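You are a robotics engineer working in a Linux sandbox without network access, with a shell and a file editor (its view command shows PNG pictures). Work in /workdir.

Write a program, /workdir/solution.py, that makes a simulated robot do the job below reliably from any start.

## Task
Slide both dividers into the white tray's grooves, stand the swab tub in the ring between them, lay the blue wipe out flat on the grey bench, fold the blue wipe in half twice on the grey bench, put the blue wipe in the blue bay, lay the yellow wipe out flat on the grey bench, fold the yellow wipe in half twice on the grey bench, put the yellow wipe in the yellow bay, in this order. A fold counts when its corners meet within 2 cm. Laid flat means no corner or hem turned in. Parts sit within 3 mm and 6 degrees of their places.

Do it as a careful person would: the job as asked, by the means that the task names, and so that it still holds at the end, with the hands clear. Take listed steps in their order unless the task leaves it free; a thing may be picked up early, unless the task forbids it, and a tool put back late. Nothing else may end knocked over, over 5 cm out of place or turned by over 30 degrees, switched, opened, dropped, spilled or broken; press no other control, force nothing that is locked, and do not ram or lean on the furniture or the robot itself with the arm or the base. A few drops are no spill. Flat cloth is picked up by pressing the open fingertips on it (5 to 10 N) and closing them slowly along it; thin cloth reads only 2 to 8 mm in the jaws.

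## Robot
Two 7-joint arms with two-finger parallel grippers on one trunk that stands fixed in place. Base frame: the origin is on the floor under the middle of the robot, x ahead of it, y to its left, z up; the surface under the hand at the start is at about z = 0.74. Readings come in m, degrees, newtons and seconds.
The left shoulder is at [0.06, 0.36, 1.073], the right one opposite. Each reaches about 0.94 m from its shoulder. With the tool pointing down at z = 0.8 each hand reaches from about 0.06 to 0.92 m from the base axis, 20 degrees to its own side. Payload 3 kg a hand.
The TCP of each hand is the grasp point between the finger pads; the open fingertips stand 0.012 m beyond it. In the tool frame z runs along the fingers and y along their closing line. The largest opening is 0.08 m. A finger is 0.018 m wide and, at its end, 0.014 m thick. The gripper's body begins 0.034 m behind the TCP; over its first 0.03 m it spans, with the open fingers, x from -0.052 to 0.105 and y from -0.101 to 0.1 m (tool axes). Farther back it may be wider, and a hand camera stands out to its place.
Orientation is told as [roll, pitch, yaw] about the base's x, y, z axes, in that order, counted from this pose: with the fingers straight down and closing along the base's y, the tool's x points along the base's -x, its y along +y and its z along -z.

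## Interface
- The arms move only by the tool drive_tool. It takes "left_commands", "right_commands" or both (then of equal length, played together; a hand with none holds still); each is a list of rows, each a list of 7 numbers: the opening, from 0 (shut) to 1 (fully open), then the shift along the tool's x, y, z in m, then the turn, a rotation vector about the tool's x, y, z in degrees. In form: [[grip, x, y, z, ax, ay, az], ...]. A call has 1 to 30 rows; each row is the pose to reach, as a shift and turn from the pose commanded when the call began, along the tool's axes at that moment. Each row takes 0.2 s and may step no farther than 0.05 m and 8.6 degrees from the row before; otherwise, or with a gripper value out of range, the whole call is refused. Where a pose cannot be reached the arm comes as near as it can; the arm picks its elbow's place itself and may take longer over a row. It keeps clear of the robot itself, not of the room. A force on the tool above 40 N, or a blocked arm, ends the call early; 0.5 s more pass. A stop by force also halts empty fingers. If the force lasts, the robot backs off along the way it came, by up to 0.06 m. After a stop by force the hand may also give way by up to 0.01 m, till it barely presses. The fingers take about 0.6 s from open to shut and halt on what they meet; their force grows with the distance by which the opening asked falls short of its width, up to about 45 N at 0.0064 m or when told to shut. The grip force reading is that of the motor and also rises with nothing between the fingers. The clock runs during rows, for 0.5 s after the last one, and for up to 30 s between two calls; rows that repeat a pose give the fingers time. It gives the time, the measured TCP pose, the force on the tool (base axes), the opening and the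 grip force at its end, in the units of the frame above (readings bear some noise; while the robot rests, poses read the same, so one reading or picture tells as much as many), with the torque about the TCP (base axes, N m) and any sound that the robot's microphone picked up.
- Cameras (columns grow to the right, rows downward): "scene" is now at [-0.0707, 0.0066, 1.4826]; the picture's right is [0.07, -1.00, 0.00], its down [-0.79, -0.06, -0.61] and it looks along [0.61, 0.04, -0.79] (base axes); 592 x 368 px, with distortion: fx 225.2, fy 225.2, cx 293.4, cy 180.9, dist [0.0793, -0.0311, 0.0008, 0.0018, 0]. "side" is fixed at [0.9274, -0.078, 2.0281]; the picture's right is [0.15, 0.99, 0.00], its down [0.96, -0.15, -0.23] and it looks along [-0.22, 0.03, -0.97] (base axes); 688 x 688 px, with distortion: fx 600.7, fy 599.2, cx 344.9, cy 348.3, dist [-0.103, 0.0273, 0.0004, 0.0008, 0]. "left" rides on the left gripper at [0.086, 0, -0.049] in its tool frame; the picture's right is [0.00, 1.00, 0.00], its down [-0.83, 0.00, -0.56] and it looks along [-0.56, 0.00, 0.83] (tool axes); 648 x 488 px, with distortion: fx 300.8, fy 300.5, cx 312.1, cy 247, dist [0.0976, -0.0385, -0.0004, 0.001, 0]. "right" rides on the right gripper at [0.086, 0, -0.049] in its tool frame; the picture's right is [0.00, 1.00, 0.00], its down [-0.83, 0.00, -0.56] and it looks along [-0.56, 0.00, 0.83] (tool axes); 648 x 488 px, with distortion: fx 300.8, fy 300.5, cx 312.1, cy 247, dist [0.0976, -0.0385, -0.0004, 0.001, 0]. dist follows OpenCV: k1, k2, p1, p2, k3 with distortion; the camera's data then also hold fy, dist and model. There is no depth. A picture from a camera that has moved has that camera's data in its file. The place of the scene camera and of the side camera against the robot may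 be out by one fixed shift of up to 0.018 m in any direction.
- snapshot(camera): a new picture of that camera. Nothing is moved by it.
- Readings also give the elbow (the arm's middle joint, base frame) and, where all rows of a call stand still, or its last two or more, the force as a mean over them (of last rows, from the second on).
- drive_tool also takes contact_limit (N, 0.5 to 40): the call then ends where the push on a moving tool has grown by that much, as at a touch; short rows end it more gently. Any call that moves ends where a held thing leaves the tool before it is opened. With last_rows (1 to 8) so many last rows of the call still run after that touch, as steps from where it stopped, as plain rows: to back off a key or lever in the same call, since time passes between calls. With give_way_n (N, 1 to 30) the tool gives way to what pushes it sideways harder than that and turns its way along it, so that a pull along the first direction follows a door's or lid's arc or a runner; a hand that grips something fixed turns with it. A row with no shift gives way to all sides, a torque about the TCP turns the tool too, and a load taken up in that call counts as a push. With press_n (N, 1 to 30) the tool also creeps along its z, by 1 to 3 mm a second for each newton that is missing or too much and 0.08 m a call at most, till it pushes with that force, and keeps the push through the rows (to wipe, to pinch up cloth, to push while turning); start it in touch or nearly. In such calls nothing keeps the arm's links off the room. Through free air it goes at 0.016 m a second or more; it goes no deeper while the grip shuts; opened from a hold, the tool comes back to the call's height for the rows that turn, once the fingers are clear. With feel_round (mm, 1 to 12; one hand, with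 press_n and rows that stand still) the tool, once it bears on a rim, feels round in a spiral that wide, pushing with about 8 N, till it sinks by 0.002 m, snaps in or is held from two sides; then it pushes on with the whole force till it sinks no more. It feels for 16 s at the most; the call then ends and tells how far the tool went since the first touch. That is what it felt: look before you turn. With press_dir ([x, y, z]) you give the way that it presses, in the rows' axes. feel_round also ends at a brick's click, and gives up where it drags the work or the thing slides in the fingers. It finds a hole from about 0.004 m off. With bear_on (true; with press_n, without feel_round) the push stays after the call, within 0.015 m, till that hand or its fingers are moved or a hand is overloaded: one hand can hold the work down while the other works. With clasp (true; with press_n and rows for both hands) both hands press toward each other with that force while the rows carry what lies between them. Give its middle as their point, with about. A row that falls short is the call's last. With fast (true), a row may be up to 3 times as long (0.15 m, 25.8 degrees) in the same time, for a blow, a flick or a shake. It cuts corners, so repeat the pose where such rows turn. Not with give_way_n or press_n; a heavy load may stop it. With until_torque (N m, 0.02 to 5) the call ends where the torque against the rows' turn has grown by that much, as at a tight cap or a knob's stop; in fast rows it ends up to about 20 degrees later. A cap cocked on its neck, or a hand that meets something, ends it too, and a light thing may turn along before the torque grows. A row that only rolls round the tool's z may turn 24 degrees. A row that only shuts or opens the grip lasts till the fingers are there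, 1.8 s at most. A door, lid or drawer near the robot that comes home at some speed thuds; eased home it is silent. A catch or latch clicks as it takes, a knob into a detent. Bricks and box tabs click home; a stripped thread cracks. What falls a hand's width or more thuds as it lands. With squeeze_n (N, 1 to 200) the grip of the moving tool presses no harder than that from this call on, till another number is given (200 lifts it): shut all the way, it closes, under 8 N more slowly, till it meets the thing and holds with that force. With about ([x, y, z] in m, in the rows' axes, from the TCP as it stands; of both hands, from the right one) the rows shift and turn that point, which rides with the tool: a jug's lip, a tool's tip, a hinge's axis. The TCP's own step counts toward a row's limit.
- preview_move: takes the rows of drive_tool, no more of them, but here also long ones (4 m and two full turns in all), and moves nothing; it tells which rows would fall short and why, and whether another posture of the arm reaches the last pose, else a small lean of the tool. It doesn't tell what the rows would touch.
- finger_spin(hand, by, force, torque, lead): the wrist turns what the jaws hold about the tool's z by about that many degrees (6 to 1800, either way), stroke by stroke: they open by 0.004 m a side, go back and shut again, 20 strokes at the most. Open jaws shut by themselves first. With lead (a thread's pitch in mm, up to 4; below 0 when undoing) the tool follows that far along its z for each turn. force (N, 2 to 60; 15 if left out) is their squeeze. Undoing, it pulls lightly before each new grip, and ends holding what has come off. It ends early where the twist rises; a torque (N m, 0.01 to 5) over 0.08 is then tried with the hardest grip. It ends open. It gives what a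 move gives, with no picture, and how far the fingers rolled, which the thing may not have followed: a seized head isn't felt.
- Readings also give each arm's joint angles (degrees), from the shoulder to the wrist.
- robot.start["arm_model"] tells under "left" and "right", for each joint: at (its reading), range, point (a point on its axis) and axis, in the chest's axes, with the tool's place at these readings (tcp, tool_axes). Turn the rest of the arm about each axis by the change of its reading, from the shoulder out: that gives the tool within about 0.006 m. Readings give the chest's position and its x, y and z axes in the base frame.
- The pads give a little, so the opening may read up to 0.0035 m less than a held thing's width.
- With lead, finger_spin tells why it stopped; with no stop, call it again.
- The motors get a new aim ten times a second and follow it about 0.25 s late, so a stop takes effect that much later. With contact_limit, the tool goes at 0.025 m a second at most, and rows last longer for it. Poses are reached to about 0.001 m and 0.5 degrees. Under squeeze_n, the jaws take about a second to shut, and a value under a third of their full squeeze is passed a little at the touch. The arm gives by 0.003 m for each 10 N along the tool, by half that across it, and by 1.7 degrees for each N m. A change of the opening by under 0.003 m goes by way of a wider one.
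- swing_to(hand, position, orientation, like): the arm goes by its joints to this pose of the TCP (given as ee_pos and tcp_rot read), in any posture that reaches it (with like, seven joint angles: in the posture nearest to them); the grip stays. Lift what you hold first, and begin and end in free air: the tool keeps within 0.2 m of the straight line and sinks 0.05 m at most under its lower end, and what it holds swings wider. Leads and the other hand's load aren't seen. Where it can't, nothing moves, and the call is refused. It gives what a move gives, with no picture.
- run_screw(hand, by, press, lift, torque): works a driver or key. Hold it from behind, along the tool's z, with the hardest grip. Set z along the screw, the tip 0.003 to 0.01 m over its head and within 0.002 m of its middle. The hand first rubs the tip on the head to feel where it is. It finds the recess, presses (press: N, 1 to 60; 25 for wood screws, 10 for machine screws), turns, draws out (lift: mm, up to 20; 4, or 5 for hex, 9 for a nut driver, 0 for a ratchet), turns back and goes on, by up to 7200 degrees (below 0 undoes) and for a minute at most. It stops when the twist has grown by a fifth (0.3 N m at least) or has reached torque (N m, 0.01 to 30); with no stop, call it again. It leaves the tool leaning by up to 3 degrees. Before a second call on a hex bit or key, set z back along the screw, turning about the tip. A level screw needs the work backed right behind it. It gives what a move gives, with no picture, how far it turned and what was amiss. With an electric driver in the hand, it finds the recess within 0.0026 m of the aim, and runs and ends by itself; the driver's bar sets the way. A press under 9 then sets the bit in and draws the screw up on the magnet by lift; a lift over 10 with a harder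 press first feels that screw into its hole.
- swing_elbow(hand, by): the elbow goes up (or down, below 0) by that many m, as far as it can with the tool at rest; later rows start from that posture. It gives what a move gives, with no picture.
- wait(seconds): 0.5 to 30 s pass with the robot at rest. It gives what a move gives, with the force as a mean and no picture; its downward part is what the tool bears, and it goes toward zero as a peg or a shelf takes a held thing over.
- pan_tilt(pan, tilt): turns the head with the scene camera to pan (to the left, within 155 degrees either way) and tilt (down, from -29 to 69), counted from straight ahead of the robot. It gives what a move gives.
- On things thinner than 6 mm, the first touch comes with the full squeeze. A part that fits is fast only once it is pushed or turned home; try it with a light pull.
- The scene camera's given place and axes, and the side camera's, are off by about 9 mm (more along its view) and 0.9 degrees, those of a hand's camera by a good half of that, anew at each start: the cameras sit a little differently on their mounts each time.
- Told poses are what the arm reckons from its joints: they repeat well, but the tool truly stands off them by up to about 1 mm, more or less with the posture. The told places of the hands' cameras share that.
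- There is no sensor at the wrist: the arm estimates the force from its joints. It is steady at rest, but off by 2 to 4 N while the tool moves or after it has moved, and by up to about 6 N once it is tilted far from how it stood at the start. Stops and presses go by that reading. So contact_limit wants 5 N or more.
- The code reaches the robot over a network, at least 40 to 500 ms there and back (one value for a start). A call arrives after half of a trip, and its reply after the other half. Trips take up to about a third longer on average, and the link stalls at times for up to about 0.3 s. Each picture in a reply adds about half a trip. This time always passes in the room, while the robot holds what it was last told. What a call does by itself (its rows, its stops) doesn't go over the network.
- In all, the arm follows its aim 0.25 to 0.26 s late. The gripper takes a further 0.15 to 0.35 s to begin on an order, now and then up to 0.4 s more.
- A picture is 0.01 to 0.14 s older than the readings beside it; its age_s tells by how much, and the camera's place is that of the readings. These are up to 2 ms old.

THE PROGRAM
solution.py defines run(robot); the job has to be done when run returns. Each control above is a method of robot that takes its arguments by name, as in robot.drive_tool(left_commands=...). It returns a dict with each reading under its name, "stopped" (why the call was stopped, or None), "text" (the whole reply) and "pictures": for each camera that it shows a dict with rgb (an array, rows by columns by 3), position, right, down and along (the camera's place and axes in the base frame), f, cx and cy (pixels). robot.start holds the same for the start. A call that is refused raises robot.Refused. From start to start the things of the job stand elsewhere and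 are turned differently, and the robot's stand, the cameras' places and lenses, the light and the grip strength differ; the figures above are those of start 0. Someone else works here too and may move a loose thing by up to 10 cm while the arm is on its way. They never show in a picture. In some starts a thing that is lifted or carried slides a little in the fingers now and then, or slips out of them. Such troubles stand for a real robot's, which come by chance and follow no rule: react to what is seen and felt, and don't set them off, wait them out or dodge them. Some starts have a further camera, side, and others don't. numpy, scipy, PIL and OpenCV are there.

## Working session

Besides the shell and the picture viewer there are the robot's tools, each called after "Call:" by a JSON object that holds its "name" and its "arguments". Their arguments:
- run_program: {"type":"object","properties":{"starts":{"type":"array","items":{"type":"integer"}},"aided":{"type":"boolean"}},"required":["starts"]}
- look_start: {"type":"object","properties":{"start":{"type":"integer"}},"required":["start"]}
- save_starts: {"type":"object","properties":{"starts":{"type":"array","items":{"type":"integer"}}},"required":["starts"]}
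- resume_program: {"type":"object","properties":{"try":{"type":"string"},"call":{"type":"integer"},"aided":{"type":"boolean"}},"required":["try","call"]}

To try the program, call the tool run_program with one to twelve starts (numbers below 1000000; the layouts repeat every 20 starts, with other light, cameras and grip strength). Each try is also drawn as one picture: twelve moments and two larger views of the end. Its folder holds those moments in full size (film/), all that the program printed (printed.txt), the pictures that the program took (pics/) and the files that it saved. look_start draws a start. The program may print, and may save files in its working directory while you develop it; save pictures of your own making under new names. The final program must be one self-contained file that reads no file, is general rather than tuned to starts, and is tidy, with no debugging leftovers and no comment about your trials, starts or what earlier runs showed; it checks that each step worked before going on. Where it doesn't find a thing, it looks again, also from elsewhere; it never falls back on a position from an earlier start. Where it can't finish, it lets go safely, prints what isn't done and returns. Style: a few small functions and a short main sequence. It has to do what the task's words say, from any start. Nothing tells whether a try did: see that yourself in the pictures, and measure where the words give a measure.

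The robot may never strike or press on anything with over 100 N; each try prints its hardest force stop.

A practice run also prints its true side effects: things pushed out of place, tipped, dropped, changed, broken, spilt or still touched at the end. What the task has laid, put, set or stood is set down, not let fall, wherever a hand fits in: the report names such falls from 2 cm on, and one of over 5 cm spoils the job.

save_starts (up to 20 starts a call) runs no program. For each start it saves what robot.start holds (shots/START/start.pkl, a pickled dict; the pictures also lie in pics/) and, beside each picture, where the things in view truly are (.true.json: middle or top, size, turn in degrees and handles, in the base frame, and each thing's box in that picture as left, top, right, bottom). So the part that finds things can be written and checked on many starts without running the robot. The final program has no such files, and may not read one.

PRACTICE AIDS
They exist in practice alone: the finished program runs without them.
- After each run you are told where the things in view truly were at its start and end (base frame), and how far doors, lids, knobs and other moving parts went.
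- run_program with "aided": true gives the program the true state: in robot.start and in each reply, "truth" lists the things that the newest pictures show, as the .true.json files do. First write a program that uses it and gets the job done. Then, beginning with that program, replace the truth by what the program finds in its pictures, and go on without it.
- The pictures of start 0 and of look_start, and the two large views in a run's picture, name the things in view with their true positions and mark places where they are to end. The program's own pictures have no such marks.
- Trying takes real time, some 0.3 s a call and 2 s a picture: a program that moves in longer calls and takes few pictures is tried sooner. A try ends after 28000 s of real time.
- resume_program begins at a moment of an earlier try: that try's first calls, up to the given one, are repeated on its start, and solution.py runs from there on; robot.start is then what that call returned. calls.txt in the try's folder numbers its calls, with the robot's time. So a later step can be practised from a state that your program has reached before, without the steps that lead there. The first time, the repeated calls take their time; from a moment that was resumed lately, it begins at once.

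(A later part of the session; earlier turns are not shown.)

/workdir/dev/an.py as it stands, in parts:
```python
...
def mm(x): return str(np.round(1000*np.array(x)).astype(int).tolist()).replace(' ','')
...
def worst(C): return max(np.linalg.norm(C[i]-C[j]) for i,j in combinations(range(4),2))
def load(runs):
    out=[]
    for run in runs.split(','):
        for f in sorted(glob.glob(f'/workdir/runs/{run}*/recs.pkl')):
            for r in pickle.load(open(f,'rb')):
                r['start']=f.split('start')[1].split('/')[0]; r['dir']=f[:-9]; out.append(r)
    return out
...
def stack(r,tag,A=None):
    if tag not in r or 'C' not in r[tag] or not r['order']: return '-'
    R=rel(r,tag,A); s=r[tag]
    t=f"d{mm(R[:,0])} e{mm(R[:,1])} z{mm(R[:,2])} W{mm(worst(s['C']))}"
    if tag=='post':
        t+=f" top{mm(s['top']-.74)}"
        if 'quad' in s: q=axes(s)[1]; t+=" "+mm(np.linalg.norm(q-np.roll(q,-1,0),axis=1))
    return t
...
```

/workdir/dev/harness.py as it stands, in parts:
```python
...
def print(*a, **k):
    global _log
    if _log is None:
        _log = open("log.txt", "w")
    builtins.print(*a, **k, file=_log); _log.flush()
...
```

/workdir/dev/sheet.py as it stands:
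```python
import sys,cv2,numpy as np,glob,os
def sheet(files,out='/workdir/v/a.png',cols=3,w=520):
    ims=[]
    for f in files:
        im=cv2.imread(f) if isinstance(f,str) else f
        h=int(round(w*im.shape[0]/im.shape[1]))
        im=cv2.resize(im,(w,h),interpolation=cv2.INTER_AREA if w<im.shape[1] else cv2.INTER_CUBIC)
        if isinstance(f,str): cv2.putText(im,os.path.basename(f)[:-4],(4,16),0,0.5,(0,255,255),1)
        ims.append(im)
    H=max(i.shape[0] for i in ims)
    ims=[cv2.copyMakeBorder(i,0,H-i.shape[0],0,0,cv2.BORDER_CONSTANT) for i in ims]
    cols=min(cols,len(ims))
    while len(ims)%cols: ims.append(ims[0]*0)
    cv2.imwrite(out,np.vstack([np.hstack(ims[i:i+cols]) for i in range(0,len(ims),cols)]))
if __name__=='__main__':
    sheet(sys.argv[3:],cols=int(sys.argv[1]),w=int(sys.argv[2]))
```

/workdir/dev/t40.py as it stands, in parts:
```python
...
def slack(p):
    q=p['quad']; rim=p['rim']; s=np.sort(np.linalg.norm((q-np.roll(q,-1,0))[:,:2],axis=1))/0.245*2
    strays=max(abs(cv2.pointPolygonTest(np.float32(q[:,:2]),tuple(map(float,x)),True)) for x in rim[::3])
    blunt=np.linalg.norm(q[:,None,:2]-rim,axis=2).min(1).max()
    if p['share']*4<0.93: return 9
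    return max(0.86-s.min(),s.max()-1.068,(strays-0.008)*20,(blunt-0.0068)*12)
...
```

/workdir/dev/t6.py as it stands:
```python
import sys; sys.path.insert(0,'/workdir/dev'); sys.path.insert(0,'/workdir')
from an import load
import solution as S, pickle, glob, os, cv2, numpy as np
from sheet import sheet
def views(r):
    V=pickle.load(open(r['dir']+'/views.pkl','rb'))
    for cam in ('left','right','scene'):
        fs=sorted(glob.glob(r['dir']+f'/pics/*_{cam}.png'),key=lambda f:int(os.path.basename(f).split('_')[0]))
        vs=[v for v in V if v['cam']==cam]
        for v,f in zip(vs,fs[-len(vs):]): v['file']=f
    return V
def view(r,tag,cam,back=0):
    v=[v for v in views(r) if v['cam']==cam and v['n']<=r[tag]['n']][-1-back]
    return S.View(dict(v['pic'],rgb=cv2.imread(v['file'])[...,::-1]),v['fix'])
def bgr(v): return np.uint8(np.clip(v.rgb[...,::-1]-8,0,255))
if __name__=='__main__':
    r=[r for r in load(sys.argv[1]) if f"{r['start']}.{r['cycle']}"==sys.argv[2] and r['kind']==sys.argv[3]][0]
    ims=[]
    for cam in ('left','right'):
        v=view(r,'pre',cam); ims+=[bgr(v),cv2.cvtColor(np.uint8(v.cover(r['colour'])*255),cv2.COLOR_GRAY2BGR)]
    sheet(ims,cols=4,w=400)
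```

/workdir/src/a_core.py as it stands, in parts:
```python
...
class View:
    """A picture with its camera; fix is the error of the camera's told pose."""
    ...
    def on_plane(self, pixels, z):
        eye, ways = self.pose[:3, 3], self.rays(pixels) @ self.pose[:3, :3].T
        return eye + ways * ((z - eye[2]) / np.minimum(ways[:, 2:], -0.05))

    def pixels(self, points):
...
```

```bash
cd /workdir/dev; cat > t41.py <<'E'
from an import *
import cv2
from t40 import slack
rows=[]
for d in sorted(glob.glob('/workdir/runs/0[5-7]*')):
    if int(d.split('/')[-1][:3])<59: continue
    try: R=pickle.load(open(d+'/recs.pkl','rb'))
    except Exception: continue
    for r in R:
        if r['kind'] in('bay',) and 'post' in r and 'C' in r['post'] and 'quad' in r['post'] and 'pre' in r and 'C' in r['pre'] and r['order']:
            p=r['post']; C=p['C']; q=p['quad']
            bl=np.linalg.norm(max(q,key=p['back'].dot)[:2]-p['rim'],axis=1).min()
            adj=max(np.linalg.norm(C[i]-C[i-1]) for i in range(4)); adj2=max(np.linalg.norm((C[i]-C[i-1])[:2]) for i in range(4))
            rows.append((worst(C),f"{d[-12:]} {r['colour'][0]} n{p['n']} pre{slack(r['pre']):.3f} W{mm(worst(r['pre']['C']))} -> sl{slack(p):.2f} sh{p['share']:.3f} bl{bl*1000:.1f} adj{mm(adj)},{mm(adj2)} {stack(r,'post')}"))
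for W,l in sorted(rows):
    if W>0.0145 and W<0.03: print(l)
E
python3 t41.py | grep -v -E '^(F2|hop|bay|    post|-?[0-9.]+ -?[0-9.]+ \[)'; cat flp.py; ls ../runs/073_start140/pics | head
```

```text
061_start163 y n338 pre-0.010 W14 -> sl-0.01 sh0.264 bl5.1 adj14,13 d[-1,4,4] e[0,-11,-13] z[7,3,2] W15 top30 [123,123,127,129]
068_start172 y n240 pre-0.026 W7 -> sl0.12 sh0.276 bl1.5 adj15,10 d[-5,-4,0] e[-9,-7,-3] z[11,5,4] W15 top21 [128,139,127,122]
061_start170 b n222 pre-0.018 W17 -> sl0.01 sh0.263 bl1.6 adj15,15 d[-5,-3,6] e[1,3,-10] z[7,4,4] W15 top19 [119,127,131,123]
073_start157 y n167 pre0.039 W17 -> sl0.15 sh0.284 bl2.9 adj15,13 d[-10,-5,-1] e[8,-4,-1] z[8,7,6] W15 top30 [137,147,120,124]
061_start166 y n322 pre-0.025 W11 -> sl0.07 sh0.268 bl0.4 adj16,10 d[-10,-7,-1] e[-1,-3,-7] z[12,8,5] W16 top26 [127,137,126,116]
061_start171 b n317 pre-0.016 W22 -> sl-0.01 sh0.263 bl3.5 adj15,14 d[0,3,5] e[-10,-14,-13] z[11,6,4] W16 top17 [129,126,120,124]
061_start166 b n207 pre-0.035 W16 -> sl0.01 sh0.278 bl2.1 adj16,9 d[-6,-3,1] e[-4,-4,-9] z[14,10,7] W16 top19 [131,123,133,128]
073_start145 b n196 pre-0.014 W11 -> sl0.00 sh0.255 bl0.2 adj16,9 d[-7,-6,-1] e[0,0,-8] z[14,10,7] W16 top22 [126,123,125,117]
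061_start162 y n583 pre0.032 W19 -> sl0.01 sh0.256 bl8.0 adj15,12 d[-7,-3,-9] e[-6,-16,-5] z[11,0,3] W16 top28 [124,121,121,126]
061_start169 y n528 pre-0.038 W17 -> sl0.13 sh0.278 bl0.6 adj14,13 d[-3,1,5] e[-12,-16,-12] z[7,4,-2] W16 top18 [121,136,135,125]
073_start140 b n211 pre0.057 W22 -> sl0.01 sh0.269 bl5.2 adj15,15 d[-1,5,-1] e[-4,-15,-1] z[10,4,3] W16 top27 [132,113,129,132]
061_start165 b n458 pre-0.040 W17 -> sl-0.01 sh0.264 bl5.2 adj17,11 d[-1,0,2] e[-11,-11,-9] z[13,8,6] W17 top20 [130,123,122,126]
068_start171 b n151 pre0.006 W20 -> sl0.05 sh0.255 bl3.4 adj17,11 d[-6,-6,4] e[-2,-3,-9] z[16,12,5] W17 top21 [126,128,122,118]
061_start168 b n198 pre-0.022 W16 -> sl0.16 sh0.279 bl8.1 adj18,17 d[-4,-1,4] e[-10,-16,-17] z[8,6,4] W18 top21 [131,141,125,121]
061_start165 y n605 pre0.018 W17 -> sl0.01 sh0.260 bl7.8 adj18,18 d[-7,-1,-1] e[3,-14,-1] z[7,4,2] W18 top20 [124,120,125,127]
068_start167 b n148 pre0.002 W20 -> sl0.04 sh0.260 bl0.6 adj18,10 d[-10,-6,-1] e[-3,-6,-3] z[15,11,9] W18 top27 [136,119,125,116]
073_start156 y n195 pre0.066 W21 -> sl0.04 sh0.274 bl8.3 adj19,19 d[2,2,5] e[6,6,-12] z[2,0,2] W19 top21 [127,131,129,124]
068_start171 y n272 pre0.195 W25 -> sl0.13 sh0.274 bl0.6 adj19,18 d[13,13,-1] e[12,11,3] z[7,1,2] W19 top27 [140,132,123,121]
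072_start186 b n286 pre-0.036 W14 -> sl0.12 sh0.268 bl1.4 adj19,18 d[-12,-3,0] e[13,3,-1] z[7,9,1] W20 top34 [119,135,131,125]
061_start169 b n263 pre-0.009 W20 -> sl0.02 sh0.277 bl6.2 adj18,16 d[-7,-4,1] e[4,4,-12] z[16,2,6] W21 top23 [127,128,131,128]
068_start163 y n257 pre0.185 W29 -> sl0.06 sh0.277 bl8.4 adj21,19 d[-2,-3,3] e[5,6,-13] z[10,2,11] W21 top19 [138,119,128,130]
061_start167 y n363 pre0.009 W14 -> sl0.11 sh0.291 bl2.7 adj16,15 d[-5,-11,-2] e[1,-11,1] z[13,14,9] W21 top20 [127,136,121,145]
061_start162 y n332 pre-0.024 W17 -> sl0.18 sh0.271 bl7.1 adj21,17 d[-12,-9,1] e[-12,-16,-6] z[13,6,1] W21 top21 [127,131,132,123]
068_start163 b n127 pre-0.041 W8 -> sl0.13 sh0.254 bl4.9 adj22,21 d[5,4,6] e[20,20,17] z[5,0,0] W22 top25 [113,130,136,116]
061_start163 y n753 pre-0.002 W23 -> sl0.03 sh0.258 bl4.5 adj22,22 d[-6,1,-18] e[1,-12,-2] z[3,1,-1] W22 top23 [117,128,124,127]
073_start158 y n118 pre0.025 W20 -> sl0.14 sh0.287 bl0.5 adj22,18 d[-18,-14,1] e[1,-3,-2] z[12,9,8] W22 top19 [133,129,125,143]
068_start166 b n142 pre0.115 W18 -> sl0.18 sh0.273 bl1.0 adj22,20 d[17,17,1] e[8,14,1] z[12,1,1] W22 top22 [139,132,122,123]
073_start155 y n149 pre0.120 W29 -> sl0.04 sh0.278 bl10.1 adj22,22 d[3,6,-1] e[-7,-23,-1] z[3,0,2] W23 top20 [135,123,126,133]
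073_start159 b n327 pre0.077 W26 -> sl0.11 sh0.269 bl6.6 adj24,21 d[-10,1,0] e[6,-12,0] z[16,4,2] W24 top23 [140,128,119,121]
068_start161 b n131 pre0.126 W21 -> sl0.03 sh0.285 bl2.8 adj24,24 d[23,19,3] e[-5,-2,-13] z[4,0,0] W24 top23 [133,133,130,128]
068_start161 y n243 pre0.023 W15 -> sl0.08 sh0.277 bl9.6 adj19,19 d[-6,-6,2] e[5,-1,-18] z[7,5,5] W24 top19 [128,139,127,126]
068_start164 b n168 pre-0.011 W18 -> sl0.08 sh0.270 bl0.7 adj24,24 d[20,18,4] e[14,10,8] z[0,0,0] W24 top23 [124,125,140,119]
061_start162 b n211 pre-0.036 W8 -> sl0.06 sh0.267 bl11.5 adj24,24 d[-8,-4,-5] e[-4,-21,-23] z[13,12,3] W25 top19 [132,117,127,130]
068_start160 y n256 pre0.005 W17 -> sl0.08 sh0.285 bl0.3 adj23,23 d[-18,-16,5] e[1,-1,-11] z[9,8,10] W25 top18 [128,136,128,132]
073_start153 b n252 pre0.105 W28 -> sl0.09 sh0.282 bl12.5 adj22,22 d[-3,4,0] e[-20,-27,-6] z[8,2,5] W27 top20 [135,139,124,125]
068_start177 b n142 pre0.161 W30 -> sl0.06 sh0.273 bl11.6 adj26,26 d[-4,-4,4] e[7,6,-18] z[6,0,1] W27 top19 [131,131,123,127]
068_start160 b n151 pre0.122 W31 -> sl0.06 sh0.277 bl11.9 adj25,25 d[-6,-5,4] e[1,-1,-24] z[7,3,3] W28 top21 [123,138,125,129]
073_start155 b n305 pre0.154 W31 -> sl0.07 sh0.271 bl12.4 adj29,29 d[2,2,10] e[-4,-5,-27] z[7,3,0] W29 top20 [124,125,124,135]
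from t6 import *
import re
ims=[]
for spec in sys.argv[2:]:
    st,a,b=spec.split(':'); d=glob.glob(f'/workdir/runs/{sys.argv[1]}_start{st}')[0]
    V=views(dict(dir=d)); L=[l for l in open(d+'/events.txt') if 'even?' not in l]
    seen=[(int(re.search(r'#(\d+)',l)[1]),l.split()[3],' '.join(L[i+1].split()[:2]) if i+1<len(L) else '') for i,l in enumerate(L) if 'see#' in l]
    for k,share,act in seen[int(a):int(b) if b else None]:
        v=V[k]; vw=S.View(dict(v['pic'],rgb=cv2.imread(v['file'])[...,::-1]),v['fix'])
        g=np.indices((300,300))*0.00115
        P=np.dstack([0.575-g[0],0.185-g[1],np.full((300,300),0.745)])
        im=cv2.remap(bgr(vw),np.float32(vw.pixels(P)),None,cv2.INTER_CUBIC)
        im=np.uint8(np.clip(im*(190/np.percentile(im,97)),0,255))
        cv2.putText(im,f"{st} {share} {act}",(4,16),0,0.55,(255,255,255),1); ims.append(im)
import os
sheet(ims,cols=int(os.environ.get("C",10)),w=int(os.environ.get("W",196)))
000_left.json
000_left.png
000_right.json
000_right.png
000_scene.json
000_scene.png
000_side.json
000_side.png
001_scene.json
001_scene.png
```

```bash
cd /workdir/dev; cat t6.py | head -40; cat > t42.py <<'E'
from t6 import *
ims=[]
for spec in sys.argv[1:]:
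    d,n=spec.split(':'); d='/workdir/runs/'+d.replace('.','_start'); n=int(n)
    R=pickle.load(open(d+'/recs.pkl','rb')); r=[r for r in R if 'post' in r and r['post']['n']==n][0]; p=r['post']
    v=[v for v in views(dict(dir=d)) if v['n']==n][0]
    vw=S.View(dict(v['pic'],rgb=cv2.imread(v['file'])[...,::-1]),v['fix'])
    g=(np.indices((400,400))-200)*0.00025; c=p['C'].mean(0)-0.015*p['back']
    P=np.dstack([c[0]-g[0],c[1]-g[1],np.full((400,400),0.75)])
    im=cv2.remap(bgr(vw),np.float32(vw.pixels(P)),None,cv2.INTER_CUBIC)
    im=np.uint8(np.clip(im*(230/np.percentile(im,97)),0,255)).copy()
    for k,i in enumerate(r['order']):
        q=vw.on_plane(vw.pixels(p['C'][i]),0.75)[0]; u=(c-q)[:2]/0.00025+200
        cv2.circle(im,(int(u[1]),int(u[0])),2,(0,0,255),-1); cv2.putText(im,str(k+1),(int(u[1])+3,int(u[0])),0,0.4,(0,0,255),1)
    cv2.putText(im,f"{spec} W{mm(worst(p['C']))}",(4,16),0,0.55,(0,0,0),1); ims.append(im)
sheet(ims,cols=4,w=400)
E
python3 t42.py 068.164:168 068.163:127 061.163:753 061.169:263 061.162:332 061.162:211 068.172:240 061.166:322 061.169:528 061.168:198 072.186:286 068.160:256
```

```text
import sys; sys.path.insert(0,'/workdir/dev'); sys.path.insert(0,'/workdir')
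from an import load
import solution as S, pickle, glob, os, cv2, numpy as np
from sheet import sheet
def views(r):
    V=pickle.load(open(r['dir']+'/views.pkl','rb'))
    for cam in ('left','right','scene'):
        fs=sorted(glob.glob(r['dir']+f'/pics/*_{cam}.png'),key=lambda f:int(os.path.basename(f).split('_')[0]))
        vs=[v for v in V if v['cam']==cam]
        for v,f in zip(vs,fs[-len(vs):]): v['file']=f
    return V
def view(r,tag,cam,back=0):
    v=[v for v in views(r) if v['cam']==cam and v['n']<=r[tag]['n']][-1-back]
    return S.View(dict(v['pic'],rgb=cv2.imread(v['file'])[...,::-1]),v['fix'])
def bgr(v): return np.uint8(np.clip(v.rgb[...,::-1]-8,0,255))
if __name__=='__main__':
    r=[r for r in load(sys.argv[1]) if f"{r['start']}.{r['cycle']}"==sys.argv[2] and r['kind']==sys.argv[3]][0]
    ims=[]
    for cam in ('left','right'):
        v=view(r,'pre',cam); ims+=[bgr(v),cv2.cvtColor(np.uint8(v.cover(r['colour'])*255),cv2.COLOR_GRAY2BGR)]
    sheet(ims,cols=4,w=400)Traceback (most recent call last):
  File "/workdir/dev/t42.py", line 15, in <module>
    cv2.putText(im,f"{spec} W{mm(worst(p['C']))}",(4,16),0,0.55,(0,0,0),1); ims.append(im)
                              ^^
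NameError: name 'mm' is not defined. Did you mean: 'im'?
```

View /workdir/v/a.png

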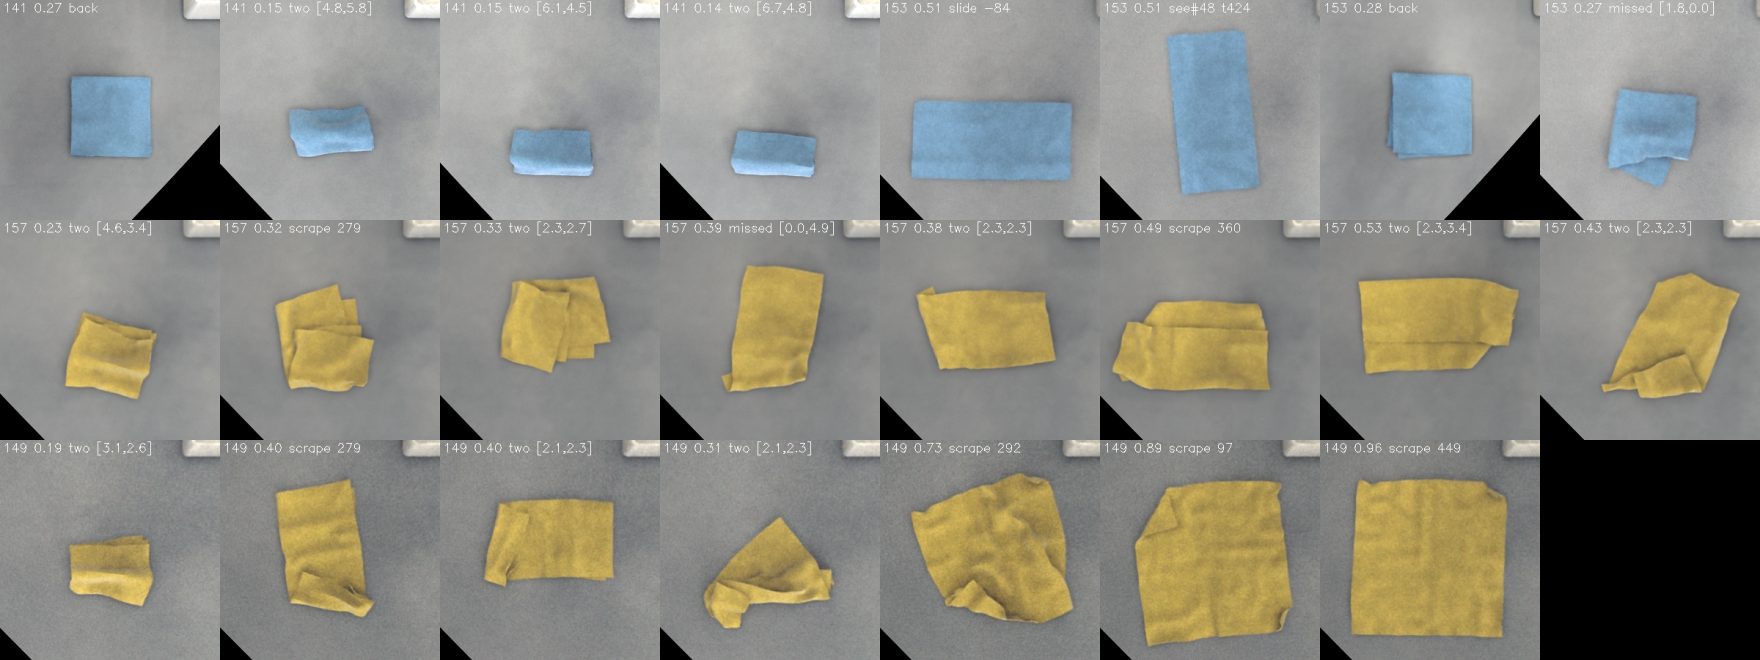

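```bash
cd /workdir/dev; sed -i '1a from an import mm, worst' t42.py; python3 t42.py 068.164:168 068.163:127 061.163:753 061.169:263 061.162:332 061.162:211 068.172:240 061.166:322 061.169:528 061.168:198 072.186:286 068.160:256
```

```text
(no output)
```

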